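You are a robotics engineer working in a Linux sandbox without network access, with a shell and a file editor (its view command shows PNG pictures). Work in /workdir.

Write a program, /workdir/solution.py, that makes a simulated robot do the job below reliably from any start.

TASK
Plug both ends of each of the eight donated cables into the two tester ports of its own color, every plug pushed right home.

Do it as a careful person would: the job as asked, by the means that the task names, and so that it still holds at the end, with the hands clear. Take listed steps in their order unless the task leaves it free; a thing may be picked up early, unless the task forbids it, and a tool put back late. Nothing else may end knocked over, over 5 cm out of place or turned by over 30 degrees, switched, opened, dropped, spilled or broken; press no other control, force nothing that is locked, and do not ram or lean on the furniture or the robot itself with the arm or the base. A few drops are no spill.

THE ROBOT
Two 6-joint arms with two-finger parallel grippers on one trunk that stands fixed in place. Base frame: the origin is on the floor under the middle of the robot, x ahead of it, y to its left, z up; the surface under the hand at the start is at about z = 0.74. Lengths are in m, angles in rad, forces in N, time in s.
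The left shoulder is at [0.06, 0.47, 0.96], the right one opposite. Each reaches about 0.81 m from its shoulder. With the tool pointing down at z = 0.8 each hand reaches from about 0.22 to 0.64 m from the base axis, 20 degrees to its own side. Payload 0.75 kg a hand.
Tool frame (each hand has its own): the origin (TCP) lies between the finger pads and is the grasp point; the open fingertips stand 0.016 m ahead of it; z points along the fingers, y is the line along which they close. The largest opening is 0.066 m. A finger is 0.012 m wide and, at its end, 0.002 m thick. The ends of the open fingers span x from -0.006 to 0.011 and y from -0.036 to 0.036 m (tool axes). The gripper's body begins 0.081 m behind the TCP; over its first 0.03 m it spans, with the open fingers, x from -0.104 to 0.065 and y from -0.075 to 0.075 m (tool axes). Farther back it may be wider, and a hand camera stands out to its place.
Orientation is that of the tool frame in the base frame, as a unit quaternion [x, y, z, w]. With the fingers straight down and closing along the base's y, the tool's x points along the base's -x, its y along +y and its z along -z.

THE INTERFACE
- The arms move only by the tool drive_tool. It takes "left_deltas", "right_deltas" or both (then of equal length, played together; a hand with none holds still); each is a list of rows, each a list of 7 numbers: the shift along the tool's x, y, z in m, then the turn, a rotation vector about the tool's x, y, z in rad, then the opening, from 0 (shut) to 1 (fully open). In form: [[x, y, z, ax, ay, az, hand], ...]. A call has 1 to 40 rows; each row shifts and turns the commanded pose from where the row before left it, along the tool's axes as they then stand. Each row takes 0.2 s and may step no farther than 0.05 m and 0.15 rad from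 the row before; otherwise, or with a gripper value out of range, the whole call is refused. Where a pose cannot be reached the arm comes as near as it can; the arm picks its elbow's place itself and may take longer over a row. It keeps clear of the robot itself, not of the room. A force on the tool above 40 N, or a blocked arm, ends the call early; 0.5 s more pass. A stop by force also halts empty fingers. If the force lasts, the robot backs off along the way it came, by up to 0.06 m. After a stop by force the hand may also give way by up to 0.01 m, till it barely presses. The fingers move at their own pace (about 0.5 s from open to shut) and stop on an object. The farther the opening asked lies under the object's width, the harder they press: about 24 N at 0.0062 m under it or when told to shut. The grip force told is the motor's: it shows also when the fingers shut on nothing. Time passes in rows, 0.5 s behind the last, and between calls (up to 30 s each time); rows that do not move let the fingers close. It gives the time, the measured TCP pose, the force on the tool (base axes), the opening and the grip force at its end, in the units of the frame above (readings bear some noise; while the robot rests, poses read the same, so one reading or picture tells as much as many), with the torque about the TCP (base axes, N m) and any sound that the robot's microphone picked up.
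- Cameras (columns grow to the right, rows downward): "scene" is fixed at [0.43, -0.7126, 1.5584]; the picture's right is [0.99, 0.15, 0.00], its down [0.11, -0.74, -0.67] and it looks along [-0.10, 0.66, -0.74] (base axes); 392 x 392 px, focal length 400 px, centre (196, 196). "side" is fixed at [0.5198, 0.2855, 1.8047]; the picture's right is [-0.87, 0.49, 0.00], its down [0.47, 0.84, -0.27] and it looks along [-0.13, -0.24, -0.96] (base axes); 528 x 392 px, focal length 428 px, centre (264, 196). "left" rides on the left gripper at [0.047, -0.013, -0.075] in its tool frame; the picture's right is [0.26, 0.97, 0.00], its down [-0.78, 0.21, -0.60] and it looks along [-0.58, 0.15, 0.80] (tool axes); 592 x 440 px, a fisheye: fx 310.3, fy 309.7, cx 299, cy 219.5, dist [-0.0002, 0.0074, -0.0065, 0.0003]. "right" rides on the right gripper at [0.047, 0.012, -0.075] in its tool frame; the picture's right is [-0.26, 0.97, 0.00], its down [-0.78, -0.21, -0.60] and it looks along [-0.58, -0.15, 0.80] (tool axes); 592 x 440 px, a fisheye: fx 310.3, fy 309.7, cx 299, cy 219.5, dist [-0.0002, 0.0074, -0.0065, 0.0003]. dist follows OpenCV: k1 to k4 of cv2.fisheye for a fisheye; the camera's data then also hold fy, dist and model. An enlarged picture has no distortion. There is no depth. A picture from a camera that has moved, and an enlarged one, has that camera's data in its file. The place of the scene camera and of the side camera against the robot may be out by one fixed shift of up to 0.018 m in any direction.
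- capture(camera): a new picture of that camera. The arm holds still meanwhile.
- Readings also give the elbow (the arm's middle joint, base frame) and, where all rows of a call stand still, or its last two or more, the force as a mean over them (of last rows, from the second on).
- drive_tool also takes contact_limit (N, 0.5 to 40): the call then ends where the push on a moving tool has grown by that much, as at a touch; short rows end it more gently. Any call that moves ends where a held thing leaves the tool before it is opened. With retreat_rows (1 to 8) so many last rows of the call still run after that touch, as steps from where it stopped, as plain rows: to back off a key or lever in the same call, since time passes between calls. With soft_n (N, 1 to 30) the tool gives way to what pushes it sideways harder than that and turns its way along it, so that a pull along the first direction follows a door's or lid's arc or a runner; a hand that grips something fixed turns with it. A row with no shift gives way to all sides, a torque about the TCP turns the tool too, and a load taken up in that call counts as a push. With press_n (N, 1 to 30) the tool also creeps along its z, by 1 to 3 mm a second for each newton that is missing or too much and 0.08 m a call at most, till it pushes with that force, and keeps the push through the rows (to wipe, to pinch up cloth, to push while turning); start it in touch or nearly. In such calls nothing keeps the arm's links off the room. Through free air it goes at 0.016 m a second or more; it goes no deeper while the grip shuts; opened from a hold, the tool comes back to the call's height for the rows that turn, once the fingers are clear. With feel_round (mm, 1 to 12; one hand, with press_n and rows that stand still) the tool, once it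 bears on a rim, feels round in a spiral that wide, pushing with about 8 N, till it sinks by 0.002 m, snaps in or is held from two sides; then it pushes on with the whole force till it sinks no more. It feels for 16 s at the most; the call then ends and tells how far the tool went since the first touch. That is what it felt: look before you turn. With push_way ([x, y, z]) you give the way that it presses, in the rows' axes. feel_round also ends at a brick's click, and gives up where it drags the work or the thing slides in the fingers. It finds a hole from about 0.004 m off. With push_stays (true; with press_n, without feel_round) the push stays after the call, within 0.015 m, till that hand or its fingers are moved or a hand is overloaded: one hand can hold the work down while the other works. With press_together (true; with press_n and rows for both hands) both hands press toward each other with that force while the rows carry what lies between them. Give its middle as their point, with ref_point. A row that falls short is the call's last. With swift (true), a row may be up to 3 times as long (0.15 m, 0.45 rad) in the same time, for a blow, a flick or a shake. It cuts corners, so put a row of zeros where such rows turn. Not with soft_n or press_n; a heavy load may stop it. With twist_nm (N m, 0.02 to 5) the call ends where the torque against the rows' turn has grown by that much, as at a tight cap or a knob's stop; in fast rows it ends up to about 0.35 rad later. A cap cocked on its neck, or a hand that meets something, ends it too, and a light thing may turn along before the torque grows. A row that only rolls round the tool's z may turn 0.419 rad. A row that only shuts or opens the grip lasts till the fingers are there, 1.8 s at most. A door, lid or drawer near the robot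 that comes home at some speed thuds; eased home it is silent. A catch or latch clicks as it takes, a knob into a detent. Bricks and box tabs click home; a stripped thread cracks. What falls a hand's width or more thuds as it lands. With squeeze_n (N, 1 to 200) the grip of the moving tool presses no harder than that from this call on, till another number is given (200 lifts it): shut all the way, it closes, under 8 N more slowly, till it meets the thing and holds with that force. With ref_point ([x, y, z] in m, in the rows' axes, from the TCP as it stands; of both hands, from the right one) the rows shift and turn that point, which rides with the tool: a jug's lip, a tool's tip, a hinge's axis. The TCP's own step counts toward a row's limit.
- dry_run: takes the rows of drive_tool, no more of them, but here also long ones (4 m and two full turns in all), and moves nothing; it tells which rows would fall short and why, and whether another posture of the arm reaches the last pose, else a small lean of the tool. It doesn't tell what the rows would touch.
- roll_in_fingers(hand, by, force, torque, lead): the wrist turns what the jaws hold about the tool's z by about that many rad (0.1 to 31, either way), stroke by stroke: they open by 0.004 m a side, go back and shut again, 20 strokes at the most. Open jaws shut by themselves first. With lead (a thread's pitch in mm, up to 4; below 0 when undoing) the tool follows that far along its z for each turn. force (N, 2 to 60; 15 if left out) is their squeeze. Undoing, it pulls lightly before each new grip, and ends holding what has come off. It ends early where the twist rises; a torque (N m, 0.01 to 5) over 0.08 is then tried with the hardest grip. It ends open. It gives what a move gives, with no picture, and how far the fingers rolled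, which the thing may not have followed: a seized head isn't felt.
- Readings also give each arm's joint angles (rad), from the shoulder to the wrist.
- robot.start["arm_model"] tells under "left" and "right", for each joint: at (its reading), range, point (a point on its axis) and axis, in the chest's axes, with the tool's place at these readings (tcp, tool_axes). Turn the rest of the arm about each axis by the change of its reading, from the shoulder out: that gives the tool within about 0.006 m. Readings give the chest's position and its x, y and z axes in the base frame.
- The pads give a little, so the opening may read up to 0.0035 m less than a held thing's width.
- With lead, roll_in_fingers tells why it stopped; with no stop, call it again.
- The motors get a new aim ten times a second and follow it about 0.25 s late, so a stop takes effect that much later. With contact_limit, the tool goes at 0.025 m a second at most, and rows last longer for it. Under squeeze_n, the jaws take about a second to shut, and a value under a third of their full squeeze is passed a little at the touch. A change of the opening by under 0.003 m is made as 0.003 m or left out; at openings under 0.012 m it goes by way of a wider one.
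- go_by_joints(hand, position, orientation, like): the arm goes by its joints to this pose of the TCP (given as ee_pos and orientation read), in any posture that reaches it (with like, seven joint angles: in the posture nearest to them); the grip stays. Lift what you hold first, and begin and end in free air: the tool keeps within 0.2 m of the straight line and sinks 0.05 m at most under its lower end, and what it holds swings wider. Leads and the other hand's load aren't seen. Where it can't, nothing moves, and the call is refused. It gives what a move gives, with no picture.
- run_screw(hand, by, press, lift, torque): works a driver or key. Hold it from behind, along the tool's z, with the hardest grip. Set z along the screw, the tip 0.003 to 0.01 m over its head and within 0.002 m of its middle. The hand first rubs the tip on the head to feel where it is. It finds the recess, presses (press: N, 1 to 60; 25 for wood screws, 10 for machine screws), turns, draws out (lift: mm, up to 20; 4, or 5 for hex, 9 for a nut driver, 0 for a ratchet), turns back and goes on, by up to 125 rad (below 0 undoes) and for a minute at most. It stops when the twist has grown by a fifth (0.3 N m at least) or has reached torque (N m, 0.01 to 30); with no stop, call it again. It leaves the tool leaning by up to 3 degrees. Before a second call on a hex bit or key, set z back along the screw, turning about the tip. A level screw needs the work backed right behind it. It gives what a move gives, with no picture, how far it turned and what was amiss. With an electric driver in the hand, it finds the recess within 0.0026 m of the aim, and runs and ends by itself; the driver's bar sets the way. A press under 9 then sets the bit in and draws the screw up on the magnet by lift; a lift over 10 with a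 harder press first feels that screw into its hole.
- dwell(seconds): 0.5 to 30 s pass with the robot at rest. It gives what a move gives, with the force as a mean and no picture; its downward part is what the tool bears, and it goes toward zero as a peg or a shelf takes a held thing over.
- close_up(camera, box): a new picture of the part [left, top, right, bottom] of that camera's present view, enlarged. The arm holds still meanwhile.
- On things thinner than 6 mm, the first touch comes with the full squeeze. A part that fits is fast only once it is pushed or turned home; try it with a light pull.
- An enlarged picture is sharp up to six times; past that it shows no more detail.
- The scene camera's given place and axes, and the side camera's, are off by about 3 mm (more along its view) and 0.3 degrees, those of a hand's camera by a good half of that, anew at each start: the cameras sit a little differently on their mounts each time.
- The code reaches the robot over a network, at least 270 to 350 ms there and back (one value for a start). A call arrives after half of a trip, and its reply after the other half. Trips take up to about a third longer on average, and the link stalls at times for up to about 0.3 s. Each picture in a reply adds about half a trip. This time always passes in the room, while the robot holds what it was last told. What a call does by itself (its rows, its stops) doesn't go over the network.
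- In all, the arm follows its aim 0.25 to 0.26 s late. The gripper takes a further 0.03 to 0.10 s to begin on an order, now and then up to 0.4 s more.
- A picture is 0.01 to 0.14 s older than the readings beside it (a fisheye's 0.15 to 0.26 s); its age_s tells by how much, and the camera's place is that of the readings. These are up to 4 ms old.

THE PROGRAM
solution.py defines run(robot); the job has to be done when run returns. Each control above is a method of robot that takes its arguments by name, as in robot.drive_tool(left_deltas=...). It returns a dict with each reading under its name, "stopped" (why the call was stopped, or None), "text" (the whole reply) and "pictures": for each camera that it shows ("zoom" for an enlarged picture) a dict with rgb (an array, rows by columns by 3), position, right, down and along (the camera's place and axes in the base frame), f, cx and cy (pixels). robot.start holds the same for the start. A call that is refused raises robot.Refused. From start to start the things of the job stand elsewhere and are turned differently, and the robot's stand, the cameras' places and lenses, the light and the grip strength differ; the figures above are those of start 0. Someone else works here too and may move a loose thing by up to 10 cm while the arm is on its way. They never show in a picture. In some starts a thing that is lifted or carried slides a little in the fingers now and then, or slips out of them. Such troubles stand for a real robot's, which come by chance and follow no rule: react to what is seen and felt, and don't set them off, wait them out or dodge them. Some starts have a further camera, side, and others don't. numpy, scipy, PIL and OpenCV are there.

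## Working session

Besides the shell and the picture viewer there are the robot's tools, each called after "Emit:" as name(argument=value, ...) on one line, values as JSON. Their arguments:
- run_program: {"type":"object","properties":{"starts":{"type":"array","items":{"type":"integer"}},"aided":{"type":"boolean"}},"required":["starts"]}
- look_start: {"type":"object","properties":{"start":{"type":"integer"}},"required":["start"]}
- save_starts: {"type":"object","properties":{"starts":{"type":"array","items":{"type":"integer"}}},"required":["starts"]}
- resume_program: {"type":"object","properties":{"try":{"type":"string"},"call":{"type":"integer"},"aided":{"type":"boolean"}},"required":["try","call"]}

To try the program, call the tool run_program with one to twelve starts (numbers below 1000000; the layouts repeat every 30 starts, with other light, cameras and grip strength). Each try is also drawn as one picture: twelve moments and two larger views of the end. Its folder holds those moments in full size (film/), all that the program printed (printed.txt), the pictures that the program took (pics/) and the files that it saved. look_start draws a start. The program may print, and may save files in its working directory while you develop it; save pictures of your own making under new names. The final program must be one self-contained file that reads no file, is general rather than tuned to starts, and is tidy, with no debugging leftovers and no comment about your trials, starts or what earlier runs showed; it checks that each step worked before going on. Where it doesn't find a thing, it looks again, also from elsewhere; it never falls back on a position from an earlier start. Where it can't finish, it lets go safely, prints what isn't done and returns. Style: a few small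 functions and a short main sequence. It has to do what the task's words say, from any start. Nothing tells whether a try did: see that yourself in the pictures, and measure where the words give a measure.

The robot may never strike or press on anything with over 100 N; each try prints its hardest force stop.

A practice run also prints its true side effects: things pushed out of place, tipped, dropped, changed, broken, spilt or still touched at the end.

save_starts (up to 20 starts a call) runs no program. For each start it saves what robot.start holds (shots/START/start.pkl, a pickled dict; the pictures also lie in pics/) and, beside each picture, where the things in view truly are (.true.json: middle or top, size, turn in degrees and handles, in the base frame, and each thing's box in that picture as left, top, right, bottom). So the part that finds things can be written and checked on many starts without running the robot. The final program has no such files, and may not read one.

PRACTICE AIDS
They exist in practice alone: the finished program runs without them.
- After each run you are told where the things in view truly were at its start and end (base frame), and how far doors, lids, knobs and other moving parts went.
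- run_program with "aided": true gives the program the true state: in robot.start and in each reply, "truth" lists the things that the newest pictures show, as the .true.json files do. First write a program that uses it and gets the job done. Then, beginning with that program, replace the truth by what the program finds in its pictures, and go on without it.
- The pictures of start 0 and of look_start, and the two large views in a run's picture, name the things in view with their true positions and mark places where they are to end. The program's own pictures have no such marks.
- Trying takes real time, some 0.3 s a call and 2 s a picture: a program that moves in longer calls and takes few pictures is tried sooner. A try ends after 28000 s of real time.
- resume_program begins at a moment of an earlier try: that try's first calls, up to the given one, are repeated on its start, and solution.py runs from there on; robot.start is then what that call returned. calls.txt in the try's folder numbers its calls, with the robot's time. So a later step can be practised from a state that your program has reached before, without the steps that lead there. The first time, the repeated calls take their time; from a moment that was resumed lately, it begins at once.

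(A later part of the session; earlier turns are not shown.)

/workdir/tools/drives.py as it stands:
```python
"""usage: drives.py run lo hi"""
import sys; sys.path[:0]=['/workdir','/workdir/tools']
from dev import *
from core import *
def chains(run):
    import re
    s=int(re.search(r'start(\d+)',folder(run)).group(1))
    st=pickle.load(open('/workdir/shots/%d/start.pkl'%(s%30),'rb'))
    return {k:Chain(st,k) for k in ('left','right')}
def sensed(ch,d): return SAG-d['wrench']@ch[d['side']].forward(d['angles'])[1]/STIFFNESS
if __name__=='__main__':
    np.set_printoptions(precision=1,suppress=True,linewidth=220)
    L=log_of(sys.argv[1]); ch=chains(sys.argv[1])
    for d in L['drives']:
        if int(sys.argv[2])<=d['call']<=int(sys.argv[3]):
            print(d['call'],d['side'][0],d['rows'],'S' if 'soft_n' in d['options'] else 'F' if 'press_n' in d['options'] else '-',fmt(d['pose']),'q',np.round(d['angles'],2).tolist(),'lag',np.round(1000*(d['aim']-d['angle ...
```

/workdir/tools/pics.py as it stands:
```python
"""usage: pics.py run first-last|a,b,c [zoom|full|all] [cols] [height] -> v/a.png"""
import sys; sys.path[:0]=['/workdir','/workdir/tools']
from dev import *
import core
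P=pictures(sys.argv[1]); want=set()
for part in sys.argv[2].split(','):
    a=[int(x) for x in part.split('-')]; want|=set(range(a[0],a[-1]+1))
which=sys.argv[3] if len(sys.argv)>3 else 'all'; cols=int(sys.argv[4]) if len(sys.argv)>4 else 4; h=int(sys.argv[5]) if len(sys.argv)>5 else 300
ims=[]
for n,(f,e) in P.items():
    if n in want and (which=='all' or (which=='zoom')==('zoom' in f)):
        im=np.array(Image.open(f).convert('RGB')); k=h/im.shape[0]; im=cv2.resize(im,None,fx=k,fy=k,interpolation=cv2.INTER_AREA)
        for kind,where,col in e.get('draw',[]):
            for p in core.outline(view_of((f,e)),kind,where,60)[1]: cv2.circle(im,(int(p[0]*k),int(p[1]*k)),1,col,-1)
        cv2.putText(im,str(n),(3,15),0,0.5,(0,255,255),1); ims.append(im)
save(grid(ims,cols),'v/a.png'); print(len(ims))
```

View /workdir/v/c.png

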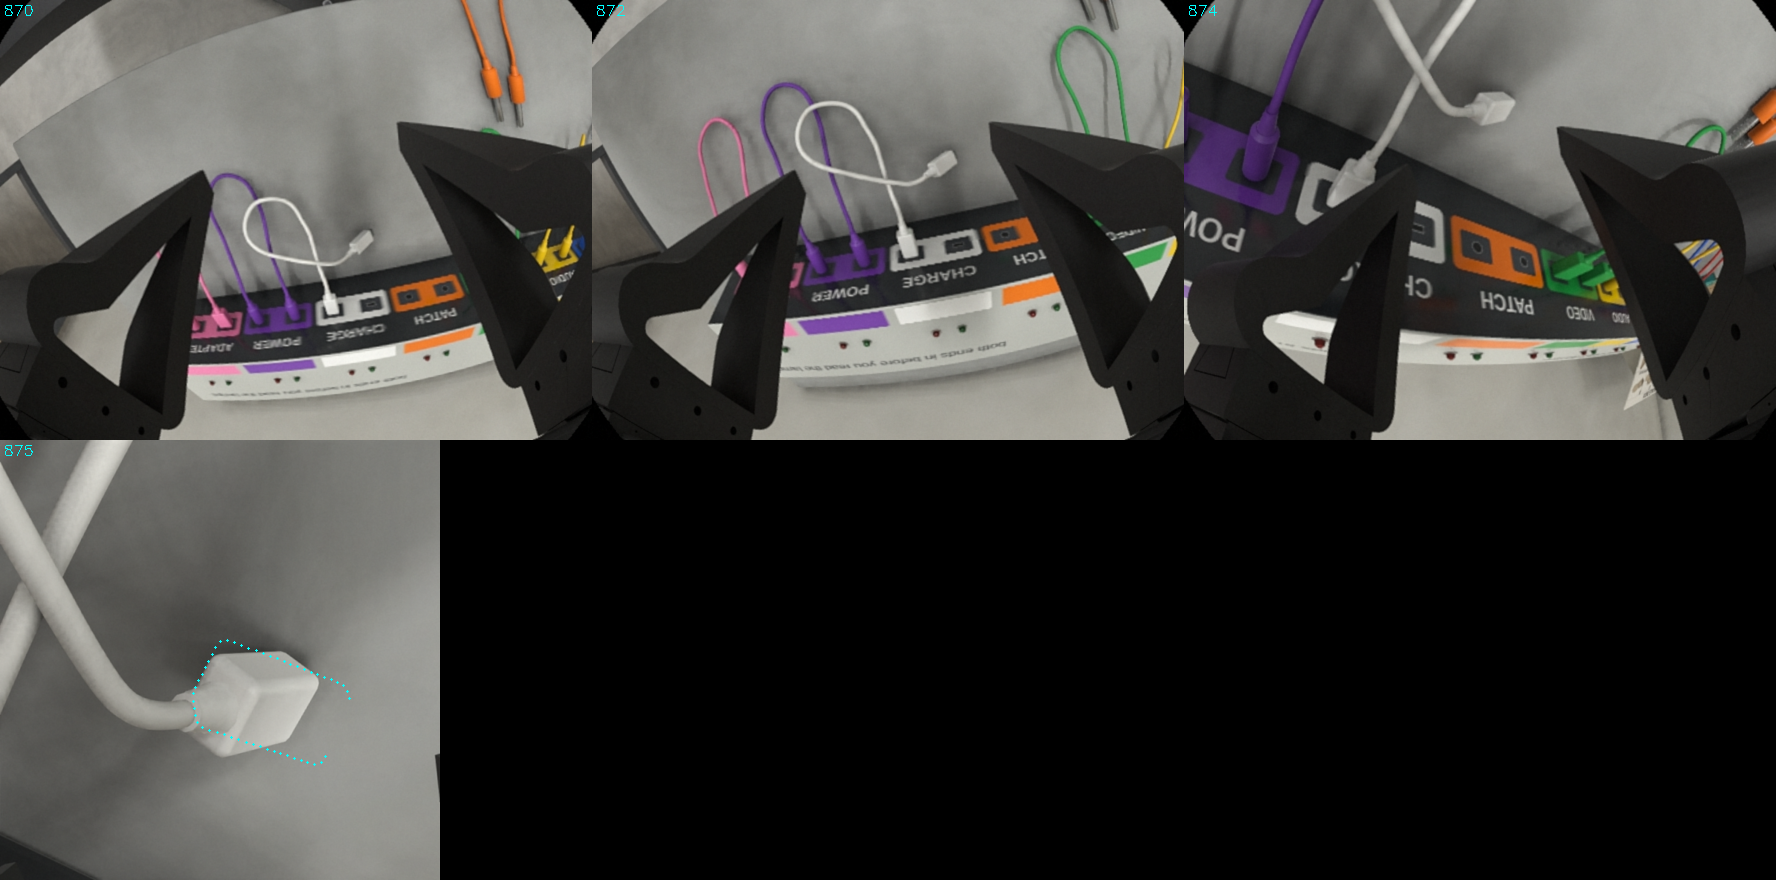

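View /workdir/v/d.png

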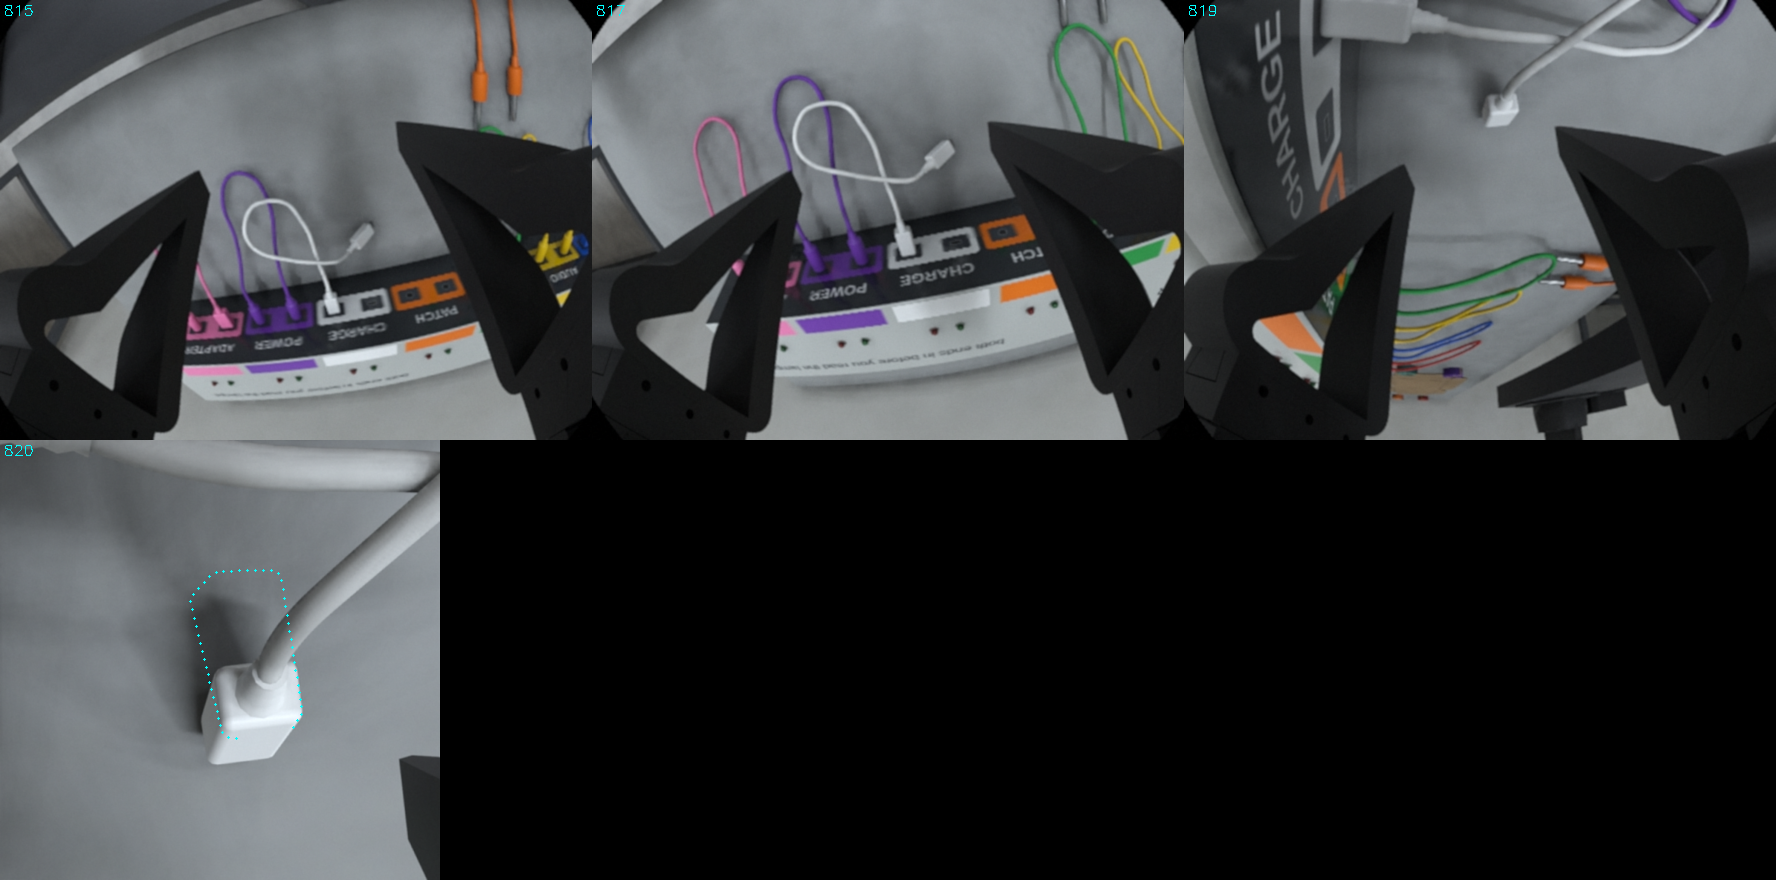

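View /workdir/v/e.png

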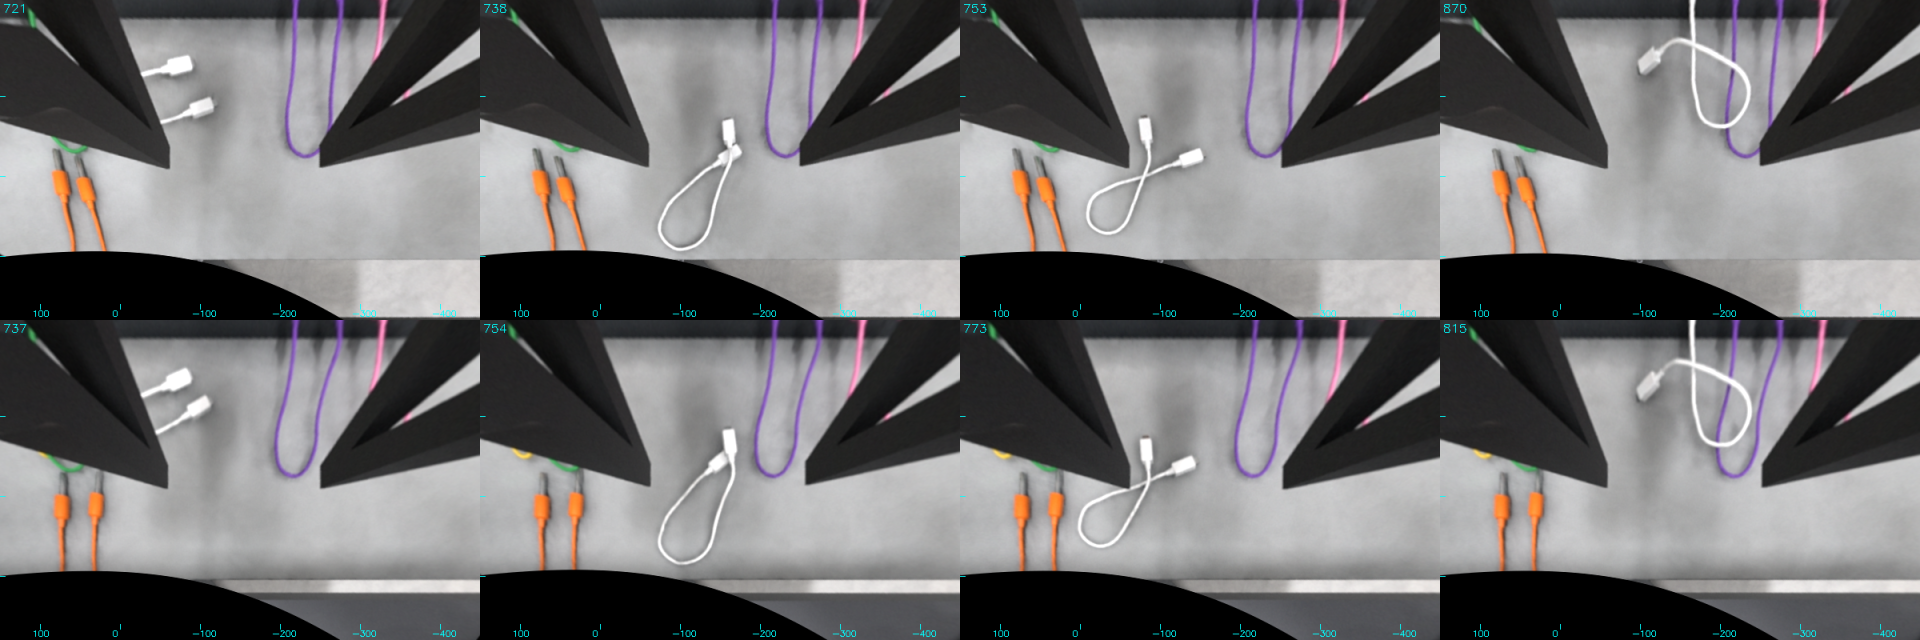

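```bash
cd /workdir && for r in 034_start164 034_start156 034_start186 034_start129; do echo == $r; grep -v 'fits\|push\|near\|measure\|at grip\|  port' runs/$r/printed.txt | cut -c1-200 | sed -n '/unhook/,/^orange/p'; done
```

```text
== 034_start164
 unhook from green
  inspect USB-C [ -91.4 -100.7    6.     7.9   -1.2  -60.6] share 0.88
  to [-215. -420.    0.] right tilt 0 skew 0
  width 12.9 of 14.0 along -2.0 gaps [12. 12.]
white t=1073 call 668 real 1319
 survey 2 ora(-208 30 0) whi(-139 -163 0) whi(-147 -133 -37)
 spread
  inspect USB-C [-148.9 -131.8    5.1    0.    -0.   -35.3] share 0.94
  to [-145.  -80.    0.] right tilt 7 skew 0
  width 12.9 of 14.0 along -2.0 gaps [12. 12.]
white t=1102 call 684 real 1345
 survey 2 ora(-208 30 0) whi(-145 -81 0) whi(-138 -163 7)
  inspect USB-C [-141.7 -162.6    5.1    0.    -0.     6.9] share 0.94
  insert Port(colour=5, side=-1) right effort 26 tilt 20 roll 0
  width 12.9 of 14.0 along -2.0 gaps [12. 12.]
white t=1156 call 721 real 1408
 survey 2 ora(-207 30 0) whi(-93 -24 37)
  inspect USB-C [-96.3 -25.8   5.1   0.    0.   40.6] share 0.94
  insert Port(colour=5, side=1) right effort 27 tilt 25 roll 0
  width 12.9 of 14.0 along -2.0 gaps [12. 12.]
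white t=1223 call 762 real 1481
orange t=1224 call 765 real 1485
== 034_start156
 unhook from green
  inspect USB-C [-136.7 -112.3    5.1    0.    -0.   -58.1] share 0.94
  to [-215. -420.    0.] right tilt -10 skew 0
  width 12.9 of 14.0 along -2.0 gaps [12. 12.]
white t=1271 call 762 real 1551
 survey 2 ora(-211 47 15) whi(-172 -163 -59) whi(-140 -156 0)
 spread
  inspect USB-C [-146.3 -155.     8.7  -12.    11.7    2.2] share 0.88
  to [-145.  -80.    0.] right tilt 14 skew 0
  width 12.9 of 14.0 along -2.0 gaps [12. 12.]
white t=1299 call 777 real 1576
 survey 2 ora(-211 47 15) whi(-176 -144 -67) whi(-146 -82 7)
  inspect USB-C [-176.4 -143.3    5.1    0.    -0.   -67.8] share 0.94
  insert Port(colour=5, side=-1) right effort 26 tilt 20 roll 0
  width 12.9 of 14.0 along -2.0 gaps [12. 12.]
white t=1352 call 811 real 1631
 survey 2 ora(-211 47 15) whi(-83 -102 119)
  inspect USB-C [ -86.7 -103.3   11.5    6.7  -35.4  -73.3] share 0.68
  to [-145. -110.    0.] right tilt -10 skew 0
   even path [ 0.55  0.55  1.61  0.3   1.02 -1.73] [ 0.93  0.67  1.46 -0.48  1.23  2.35]
  width 12.9 of 14.0 along -2.0 gaps [12. 12.]
white t=1397 call 827 real 1665
 survey 2 ora(-211 47 15) whi(-151 -111 157)
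  inspect USB-C [-151.9 -112.3    9.5    0.9   22.2  159.5] share 0.86
  insert Port(colour=5, side=1) right effort 26 tilt 25 roll 0
  width 12.9 of 14.0 along -2.0 gaps [12. 12.]
white t=1487 call 873 real 1755
orange t=1488 call 876 real 1759
== 034_start186
 unhook from green
  inspect USB-C [-127.2 -125.7    5.1    0.    -0.   -59. ] share 0.94
  to [-215. -420.    0.] right tilt 0 skew 0
  width 13.0 of 14.0 along -2.0 gaps [12. 12.]
white t=1148 call 698 real 1366
 survey 2 ora(-211 33 7) whi(-167 -157 -52) whi(-135 -158 7)
 spread
  inspect USB-C [-167.7 -156.4    5.1    0.    -0.   -51.8] share 0.71
  to [-165.  -80.    0.] right tilt 7 skew 0
  width 14.6 of 14.0 along -2.0 gaps [12.   8.5]
white t=1177 call 713 real 1401
 survey 2 ora(-210 33 7) whi(-157 -79 0) whi(-138 -94 37)
  inspect USB-C [-143.5  -95.1    7.3    0.6   -6.2   38.1] share 0.87
  insert Port(colour=5, side=-1) right effort 27 tilt 14 roll 0
  width 13.0 of 14.0 along -8.0 gaps [ 8. 12.]
white t=1246 call 758 real 1479
 survey 2 ora(-209 33 7) whi(-106 -24 52)
  inspect USB-C [-108.7  -25.4    5.1    0.     0.    50.6] share 0.94
  insert Port(colour=5, side=1) right effort 26 tilt 25 roll 0
  width 13.0 of 14.0 along -2.0 gaps [12. 12.]
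white t=1306 call 797 real 1544
orange t=1308 call 800 real 1547
== 034_start129
 unhook from green
  inspect USB-C [-116.5 -102.     5.1    0.    -0.   -69.2] share 0.85
  to [-215. -420.    0.] right tilt 0 skew 0
  width 12.7 of 14.0 along -2.0 gaps [12. 12.]
white t=1068 call 668 real 1323
 survey 2 ora(-212 44 15) whi(-128 -159 7) whi(-160 -159 -52)
 spread
  inspect USB-C [-162.4 -156.9    5.1    0.    -0.   -55.4] share 0.79
  to [-165.  -80.    0.] right tilt 7 skew 0
  width 13.2 of 14.0 along -5.0 gaps [12.  8.]
white t=1097 call 683 real 1356
 survey 2 ora(-212 44 15) whi(-158 -82 0) whi(-162 -191 7)
  inspect USB-C [-163.9 -190.4    5.1    0.    -0.     9.6] share 0.94
  insert Port(colour=5, side=-1) right effort 30 tilt 35 roll 0
  width 12.7 of 14.0 along -2.0 gaps [12. 12.]
white t=1158 call 722 real 1427
 survey 3 ora(-214 44 15) whi(-74 -21 29)
  inspect USB-C [-77.2 -22.9   5.1   0.   -0.   34.4] share 0.94
  insert Port(colour=5, side=1) right effort 31 tilt 45 roll 0
  width 12.7 of 14.0 along -2.0 gaps [12. 12.]
white t=1230 call 763 real 1499
orange t=1232 call 766 real 1502
```

```bash
cd /workdir && for r in 034_start164 034_start194; do echo == $r; grep -v 'fits\|push\|near\|measure\|  port' runs/$r/printed.txt | cut -c1-250 | sed -n '/^green/,/insert/p'; done; grep -h 'along -[3-9][0-9]\|along -2[2-9]' runs/034_*/printed.txt
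```

```text
== 034_start164
green t=843 call 540 real 1029
 survey 2 gre(-68 -62 7) gre(-67 -20 0) ora(-92 31 -7) ora(-80 75 0)
 clear orange
  inspect large jack [-96.4  32.    7.4  -0.   -0.   -6.1] share 0.72
  to [-215.   30.    0.] right tilt 14 skew 0
  at grip [ 0.1  0.5  0.1 -0.1 -0.3 -0.2] None
  width 13.5 of 14.7 along -2.0 gaps [ 2.5 12. ]
green t=872 call 555 real 1066
 survey 2 gre(-67 -20 0) gre(-69 -61 7) ora(-173 74 -7) ora(-203 27 -15)
 clear orange
  inspect large jack [-173.8   74.8    7.4    0.    -0.   -10.2] share 0.92
  to [-215.   70.    0.] left tilt 14 skew 0
  at grip [-0.1 -0.2 -0.8 -0.   0.1  0.1] None
  width 13.5 of 14.7 along -2.0 gaps [12. 12.]
green t=903 call 571 real 1091
 survey 2 gre(-68 -20 0) gre(-68 -61 7) ora(-210 73 0) ora(-206 28 0)
  inspect video [-69.9 -19.3   5.9  -0.   -0.    0.1] share 0.96
  insert Port(colour=3, side=1) right effort 37 tilt 45 roll 0
green t=968 call 610 real 1180
 survey 2 gre(-44 -70 -29) ora(-211 73 0) ora(-206 28 0) whi(-47 -107 -45)
   missed by 13 615 
  inspect video [-47.2 -70.1   5.9  -0.   -0.  -31.1] share 0.96
  insert Port(colour=3, side=-1) right effort 32 tilt 45 roll 0
green t=1029 call 648 real 1263
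white t=1031 call 651 real 1266
 survey 2 ora(-208 30 0) whi(-91 -101 -59) whi(-55 -79 -75)
 unhook from green
  inspect USB-C [ -91.4 -100.7    6.     7.9   -1.2  -60.6] share 0.88
  to [-215. -420.    0.] right tilt 0 skew 0
  at grip [-0.1  0.1 -0.2 -0.1 -0.2 -0. ] None
  width 12.9 of 14.0 along -2.0 gaps [12. 12.]
white t=1073 call 668 real 1319
 survey 2 ora(-208 30 0) whi(-139 -163 0) whi(-147 -133 -37)
 spread
  inspect USB-C [-148.9 -131.8    5.1    0.    -0.   -35.3] share 0.94
  to [-145.  -80.    0.] right tilt 7 skew 0
  at grip [-0.9 -1.5  1.1 -0.  -0.1  0. ] None
  width 12.9 of 14.0 along -2.0 gaps [12. 12.]
white t=1102 call 684 real 1345
 survey 2 ora(-208 30 0) whi(-145 -81 0) whi(-138 -163 7)
  inspect USB-C [-141.7 -162.6    5.1    0.    -0.     6.9] share 0.94
  insert Port(colour=5, side=-1) right effort 26 tilt 20 roll 0
green t=1470 call 921 real 1769
white t=1474 call 924 real 1773
orange t=1478 call 927 real 1777
cpu 60
                                                                                                    
                                                                                                    
                                                                                                    
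                                                                                                    
                                                                                                    
                                                                                                    
                                                                                                    
                                                                                                    
                                                                                                    
                                                                                                    
                                                                                                    
                                                                                                    
                                                                                                    
                                                                                                    
                                                                                                    
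                                                                                                    
                                                                                                    
                                                                                                    
                                                                                                    
                                                                                                    
                                                                                                    
                                                                                                    
                                                                                                    
                                                                                                    
                                                                                                    
                                                                                                    
                                                                                                    
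                                                                                                    
                                                                                                    
                                                                                                    
                                                                                                    
                                                                                                    
                                                                                                    
                                                                                                    
                                                                                                    
                                                                                                    
                                                                                                    
                                                                                                    
                                                                                                    
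                                                                                                    

== 034_start194
green t=987 call 593 real 1131
 survey 2 gre(-68 -63 0) gre(-68 -20 0) ora(-93 30 0) ora(-90 73 0) whi(-54 -118 -22)
 clear orange
  inspect large jack [-91.1  75.1   7.4  -0.   -0.    3.2] share 0.93
  to [-215.   70.    0.] left tilt -10 skew 0
  at grip [-1.   0.  -1.1  0.  -0.   0.1] None
  width 3.0 of 14.7 along -46.0 gaps [12. 12.]
   missed by 48 610 
  recover the arm fell short
green t=1040 call 614 real 1209
 survey 2 gre(-69 -63 0) gre(-68 -20 0) ora(-95 31 -7) ora(-79 70 -7) whi(-52 -118 -22)
 clear orange
  inspect large jack [-98.6  32.4   7.4   0.   -0.  -10.1] share 0.93
  to [-215.   30.    0.] right tilt 7 skew 0
  at grip [-0.1  0.8 -0.2 -0.1 -0.3  0.1] None
  width 13.5 of 14.7 along -2.0 gaps [12. 12.]
green t=1075 call 632 real 1240
 survey 2 gre(-68 -20 0) gre(-69 -64 0) ora(-177 74 -7) ora(-206 25 -15) whi(-52 -118 -22)
 clear orange
  inspect large jack [-177.3   74.8    7.4    0.    -0.    -7.4] share 0.92
  to [-215.   70.    0.] left tilt 14 skew 0
  at grip [-0.7  0.6  0.7  0.2  0.1 -0.6] None
  width 13.5 of 14.7 along -2.0 gaps [12. 12.]
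green t=1107 call 648 real 1267
 survey 2 gre(-67 -20 0) gre(-69 -64 0) ora(-212 70 0) ora(-210 26 -7) whi(-52 -118 -22)
  inspect video [-70.2 -19.1   5.9   0.   -0.    0.1] share 0.96
  insert Port(colour=3, side=1) right effort 37 tilt 45 roll 0
green t=1183 call 691 real 1357
 survey 2 gre(-44 -71 -29) ora(-212 69 0) ora(-209 26 -7) whi(-46 -108 -45)
   missed by 9 696 
  inspect video [-47.4 -69.7   5.9  -0.   -0.  -31.5] share 0.96
  insert Port(colour=3, side=-1) right effort 31 tilt 45 roll 0
green t=1254 call 732 real 1445
white t=1256 call 735 real 1449
 survey 2 ora(-209 28 -7) whi(-89 -100 -59) whi(-55 -80 -52)
 unhook from green
  inspect USB-C [-91.3 -98.2   6.7  10.9  -1.  -59.1] share 0.86
  to [-215. -420.    0.] right tilt 0 skew 0
  at grip [-1.3  0.3  0.2  0.1 -0.1  0.4] None
  width 12.9 of 14.0 along -2.0 gaps [12. 12.]
white t=1300 call 752 real 1500
 survey 4 ora(-210 27 -7) whi(-145 -157 7) whi(-147 -170 0)
 spread
  inspect USB-C [-140.1 -159.3   15.     1.4   -0.8    7.9] share 0.85
  to [-145.  -80.    0.] right tilt 7 skew 0
  at grip [-0.9 -0.5 -0.7  0.1 -0.1  0.3] None
  width 12.9 of 14.0 along 1.0 gaps [12. 12.]
white t=1335 call 771 real 1530
 survey 2 ora(-210 28 -7) whi(-161 -131 -67) whi(-143 -83 7)
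  inspect USB-C [-162.2 -128.9    5.1    0.    -0.   -67.6] share 0.94
  insert Port(colour=5, side=-1) right effort 26 tilt 20 roll 0
green t=1916 call 1104 real 2068
white t=1920 call 1107 real 2073
 survey 2 whi(-68 -109 119)
  inspect USB-C [ -72.5 -110.3    6.9   13.    -9.4  -71.1] share 0.13
  MIRAGE
white t=1938 call 1117 real 2089
 survey 2 whi(-37 -172 59)
  inspect USB-C [ -37.1 -171.6    5.1    0.     0.    60. ] share 0.06
  MIRAGE
white t=1954 call 1124 real 2102
 survey 4 whi(-67 -222 29)
  inspect USB-C [ -65.4 -229.9    5.1    0.    -0.    -6.4] share 0.34
  MIRAGE
white t=1973 call 1135 real 2118
 survey 4 whi(-101 -218 -7)
  inspect USB-C [ -99.  -222.2    5.1   -0.     0.     7.5] share 0.21
  MIRAGE
white t=1991 call 1146 real 2132
 survey 4 whi(-36 -140 -52)
  inspect USB-C [ -33.2 -134.3    5.1    0.     0.   104.9] share 0.06
  MIRAGE
white t=2011 call 1157 real 2148
 survey 4 whi(-49 -155 -82)
  inspect USB-C [ -48.9 -165.3    5.1    0.     0.    90.8] share 0.06
  MIRAGE
white t=2032 call 1168 real 2164
 survey 4 whi(-62 -178 59)
  inspect USB-C [ -62.2 -177.6    5.1    0.     0.    60. ] share 0.06
  MIRAGE
white t=2053 call 1179 real 2179
   missed by 9 1180 
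 survey 6
  SETBACK the plug can't be found 
white t=2081 call 1193 real 2198
 survey 6
  SETBACK the plug can't be found 
white t=2112 call 1210 real 2221
 survey 6
  SETBACK the plug can't be found 
white t=2143 call 1227 real 2244
 survey 6
  SETBACK the plug can't be found 
orange t=2174 call 1244 real 2267
red t=2178 call 1247 real 2272
blue t=2186 call 1251 real 2277
yellow t=2189 call 1254 real 2280
pink t=2193 call 1257 real 2284
purple t=2200 call 1261 real 2289
green t=2204 call 1264 real 2292
white t=2208 call 1267 real 2296
 survey 2 whi(-68 -109 119)
  inspect USB-C [ -72.2 -109.8    5.1    0.    -0.   -67.8] share 0.14
  MIRAGE
white t=2226 call 1277 real 2311
 survey 4 whi(-37 -171 59)
  inspect USB-C [ -42.7 -168.6    5.1    0.    -0.   -85.9] share 0.21
  MIRAGE
white t=2249 call 1288 real 2329
   missed by 8 1289 
 survey 4 whi(-64 -223 -119)
  inspect USB-C [ -46.7 -226.8    5.1   -0.     0.   -11.9] share 0.27
  MIRAGE
white t=2271 call 1299 real 2347
 survey 4 whi(-49 -155 -82)
  inspect USB-C [ -49.9 -166.4    5.1    0.     0.    86.9] share 0.06
  MIRAGE
white t=2294 call 1310 real 2366
 survey 4 whi(-101 -218 -7)
  inspect USB-C [ -94.8 -221.8    5.1   -0.     0.    16.4] share 0.24
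  MIRAGE
white t=2314 call 1321 real 2382
 survey 4 whi(-35 -141 -52)
  inspect USB-C [ -39.8 -135.9    5.1    0.     0.   105.1] share 0.06
  MIRAGE
white t=2334 call 1332 real 2399
 survey 6
  SETBACK the plug can't be found 
white t=2361 call 1346 real 2419
 survey 6
  SETBACK the plug can't be found 
white t=2393 call 1363 real 2443
 survey 4 whi(-62 -177 59)
  inspect USB-C [ -62.2 -177.1    5.1    0.     0.  -120. ] share 0.06
  MIRAGE
white t=2416 call 1377 real 2462
 survey 5
  inspect USB-C [-121.6  121.2    5.1    0.     0.  -165. ] share 0.06
  MIRAGE
white t=2446 call 1392 real 2485
 survey 6
  SETBACK the plug can't be found 
white t=2475 call 1406 real 2507
 survey 6
  SETBACK the plug can't be found 
orange t=2507 call 1423 real 2532
Not done: the white plug in the left port isn't home.
cpu 149
                                                                                                    
                                                                                                    
                                                                                                    
                                                                                                    
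                                                                                                    
                                                                                                    
                                                                                                    
                                                                                                    
                                                                                                    
                                                                                                    
                                                                                                    
                                                                                                    
                                                                                                    
                                                                                                    
                                                                                                    
                                                                                                    
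                                                                                                    
                                                                                                    
                                                                                                    
                                                                                                    
                                                                                                    
                                                                                                    
                                                                                                    
                                                                                                    
                                                                                                    
                                                                                                    
                                                                                                    
                                                                                                    
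                                                                                                    
                                                                                                    
                                                                                                    
                                                                                                    
                                                                                                    
                                                                                                    
                                                                                                    
                                                                                                    
                                                                                                    
                                                                                                    
                                                                                                    
                                                                                                    

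  width 3.0 of 14.7 along -46.0 gaps [12. 12.]
```

```bash
cd /workdir && grep -m1 SETBACK runs/034_start194/printed.txt; python3 tools/drives.py 034_start194 598 614; python3 tools/pics.py 034_start194 595-622 all 4 400
```

```text
  SETBACK stopped in row 14 (left hand): the arm was blocked; the commanded pose is now the measured one 
598 r 14 - [-201.9 -258.   249.6  179.2    0.7  179.7] q [0.58, -0.26, 2.08, -0.06, 1.3, 0.53] lag [ -9  -5  -6  -1  14 -13] sensed [-3 -6 10 -1 26 -4] F [6. 5. 1.] w65.7 
599 l 17 - [-128.5   74.7   81.6  179.5   30.   179.8] q [1.15, 0.75, 1.31, -0.61, 0.97, 1.5] lag [ 8 -5 -2 -1 -5  5] sensed [ 14  -5 -10  -4 -30   0] F [-4.  9.  3.] w50.2 
602 l 11 - [-125.7   76.    41.5  179.4  -10.  -176.7] q [0.93, 1.06, 0.77, 0.13, 1.45, 0.99] lag [ 3  1  5  7 -2 -3] sensed [ 0  3  6 -2  4 -4] F [ 1. -2.  3.] w18.2 
603 l 8 S [-127.3   75.3   33.   179.6  -10.  -176.7] q [0.93, 1.07, 0.78, 0.13, 1.43, 0.99] lag [ 7  1  7  9 -1 -3] sensed [ 7  2  5  0  4 -4] F [ 2. -1.  3.] w18.2 
604 l 9 S [-127.4   73.5   37.7 -179.9  -10.  -176.5] q [0.93, 1.06, 0.78, 0.14, 1.43, 0.99] lag [10  4  3  8  2 -6] sensed [ 2  1  4  1  0 -2] F [ 0. -0.  3.] w18.2 
605 l 9 S [-129.1   73.2   37.5  179.8  -10.  -177. ] q [0.94, 1.06, 0.78, 0.14, 1.43, 0.99] lag [ 8  4  3 11 -1 -4] sensed [ 6  3  5  2  1 -3] F [ 1. -0.  4.] w18.2 
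606 l 5 S [-130.5   72.9   19.5 -180.   -10.  -176.9] q [0.94, 1.08, 0.8, 0.14, 1.39, 0.98] lag [10  3  8 11 -5 -1] sensed [ 6  3  5  2  1 -2] F [ 1. -0.  4.] w17.8 
607 l 3 - [-131.4   73.1   18.4  179.8  -10.3 -176.9] q [0.94, 1.09, 0.79, 0.14, 1.4, 0.98] lag [ 10  -3  16   9 -13  -1] sensed [  6  -3  -6   4 -28  -2] F [-4.  8.  4.] w3.0 
608 l 15 - [-168.5  108.1   43.6  179.4   -7.  -172.3] q [0.97, 0.81, 1.25, 0.11, 1.18, 1.08] lag [0 0 0 0 0 0] sensed [  4 -10  -8   4 -16   0] F [-2.  5. -0.] w2.3 stopped in row 14 (left hand): the arm was blocked
609 l 2 - [-168.3  108.3   44.   179.4   -7.1 -172.3] q [0.97, 0.81, 1.25, 0.11, 1.18, 1.08] lag [ 1 -6  1 -2 -3  2] sensed [  5 -10  -7   5 -12  -1] F [-2.  4. -1.] w2.3 
610 l 14 - [-162.3   91.5   28.3  179.7   -7.9 -176.7] q [0.98, 0.91, 1.12, 0.12, 1.22, 1.01] lag [76 19  5 45  1 -3] sensed [ 86   3   0  43 -15  -7] F [ 9. 11.  6.] w2.3 
611 l 7 - [-158.6   91.9   29.8  179.8   -7.8 -176.7] q [0.97, 0.91, 1.11, 0.11, 1.23, 1.01] lag [ 6 -8 10  2 -6  4] sensed [ 20  -9  -6  11 -12   0] F [0. 5. 0.] w2.3 
612 l 15 - [-155.7   91.3   23.5 -179.8   -7.4 -176.7] q [0.97, 0.92, 1.11, 0.11, 1.21, 1.0] lag [ 3 10  9  4 -2 -2] sensed [ 11   1   0   6 -13  -2] F [-0.  3.  4.] w2.3 
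613 l 3 - [-155.6   92.5   23.7  179.9   -7.7 -176.7] q [0.97, 0.92, 1.11, 0.11, 1.22, 1.0] lag [ 5  9 11  3 -9 -1] sensed [ -4 -10  -9   0 -22   0] F [-4.  6.  1.] w18.5 
614 l 6 - [-156.4   90.3   99.5 -179.9   -8.2 -177.2] q [0.97, 0.81, 1.05, 0.12, 1.39, 1.01] lag [ -5 -22  -5 -13   1   9] sensed [  0 -16  -4   1   8   4] F [ 1. -1. -5.] w18.5 
8
```

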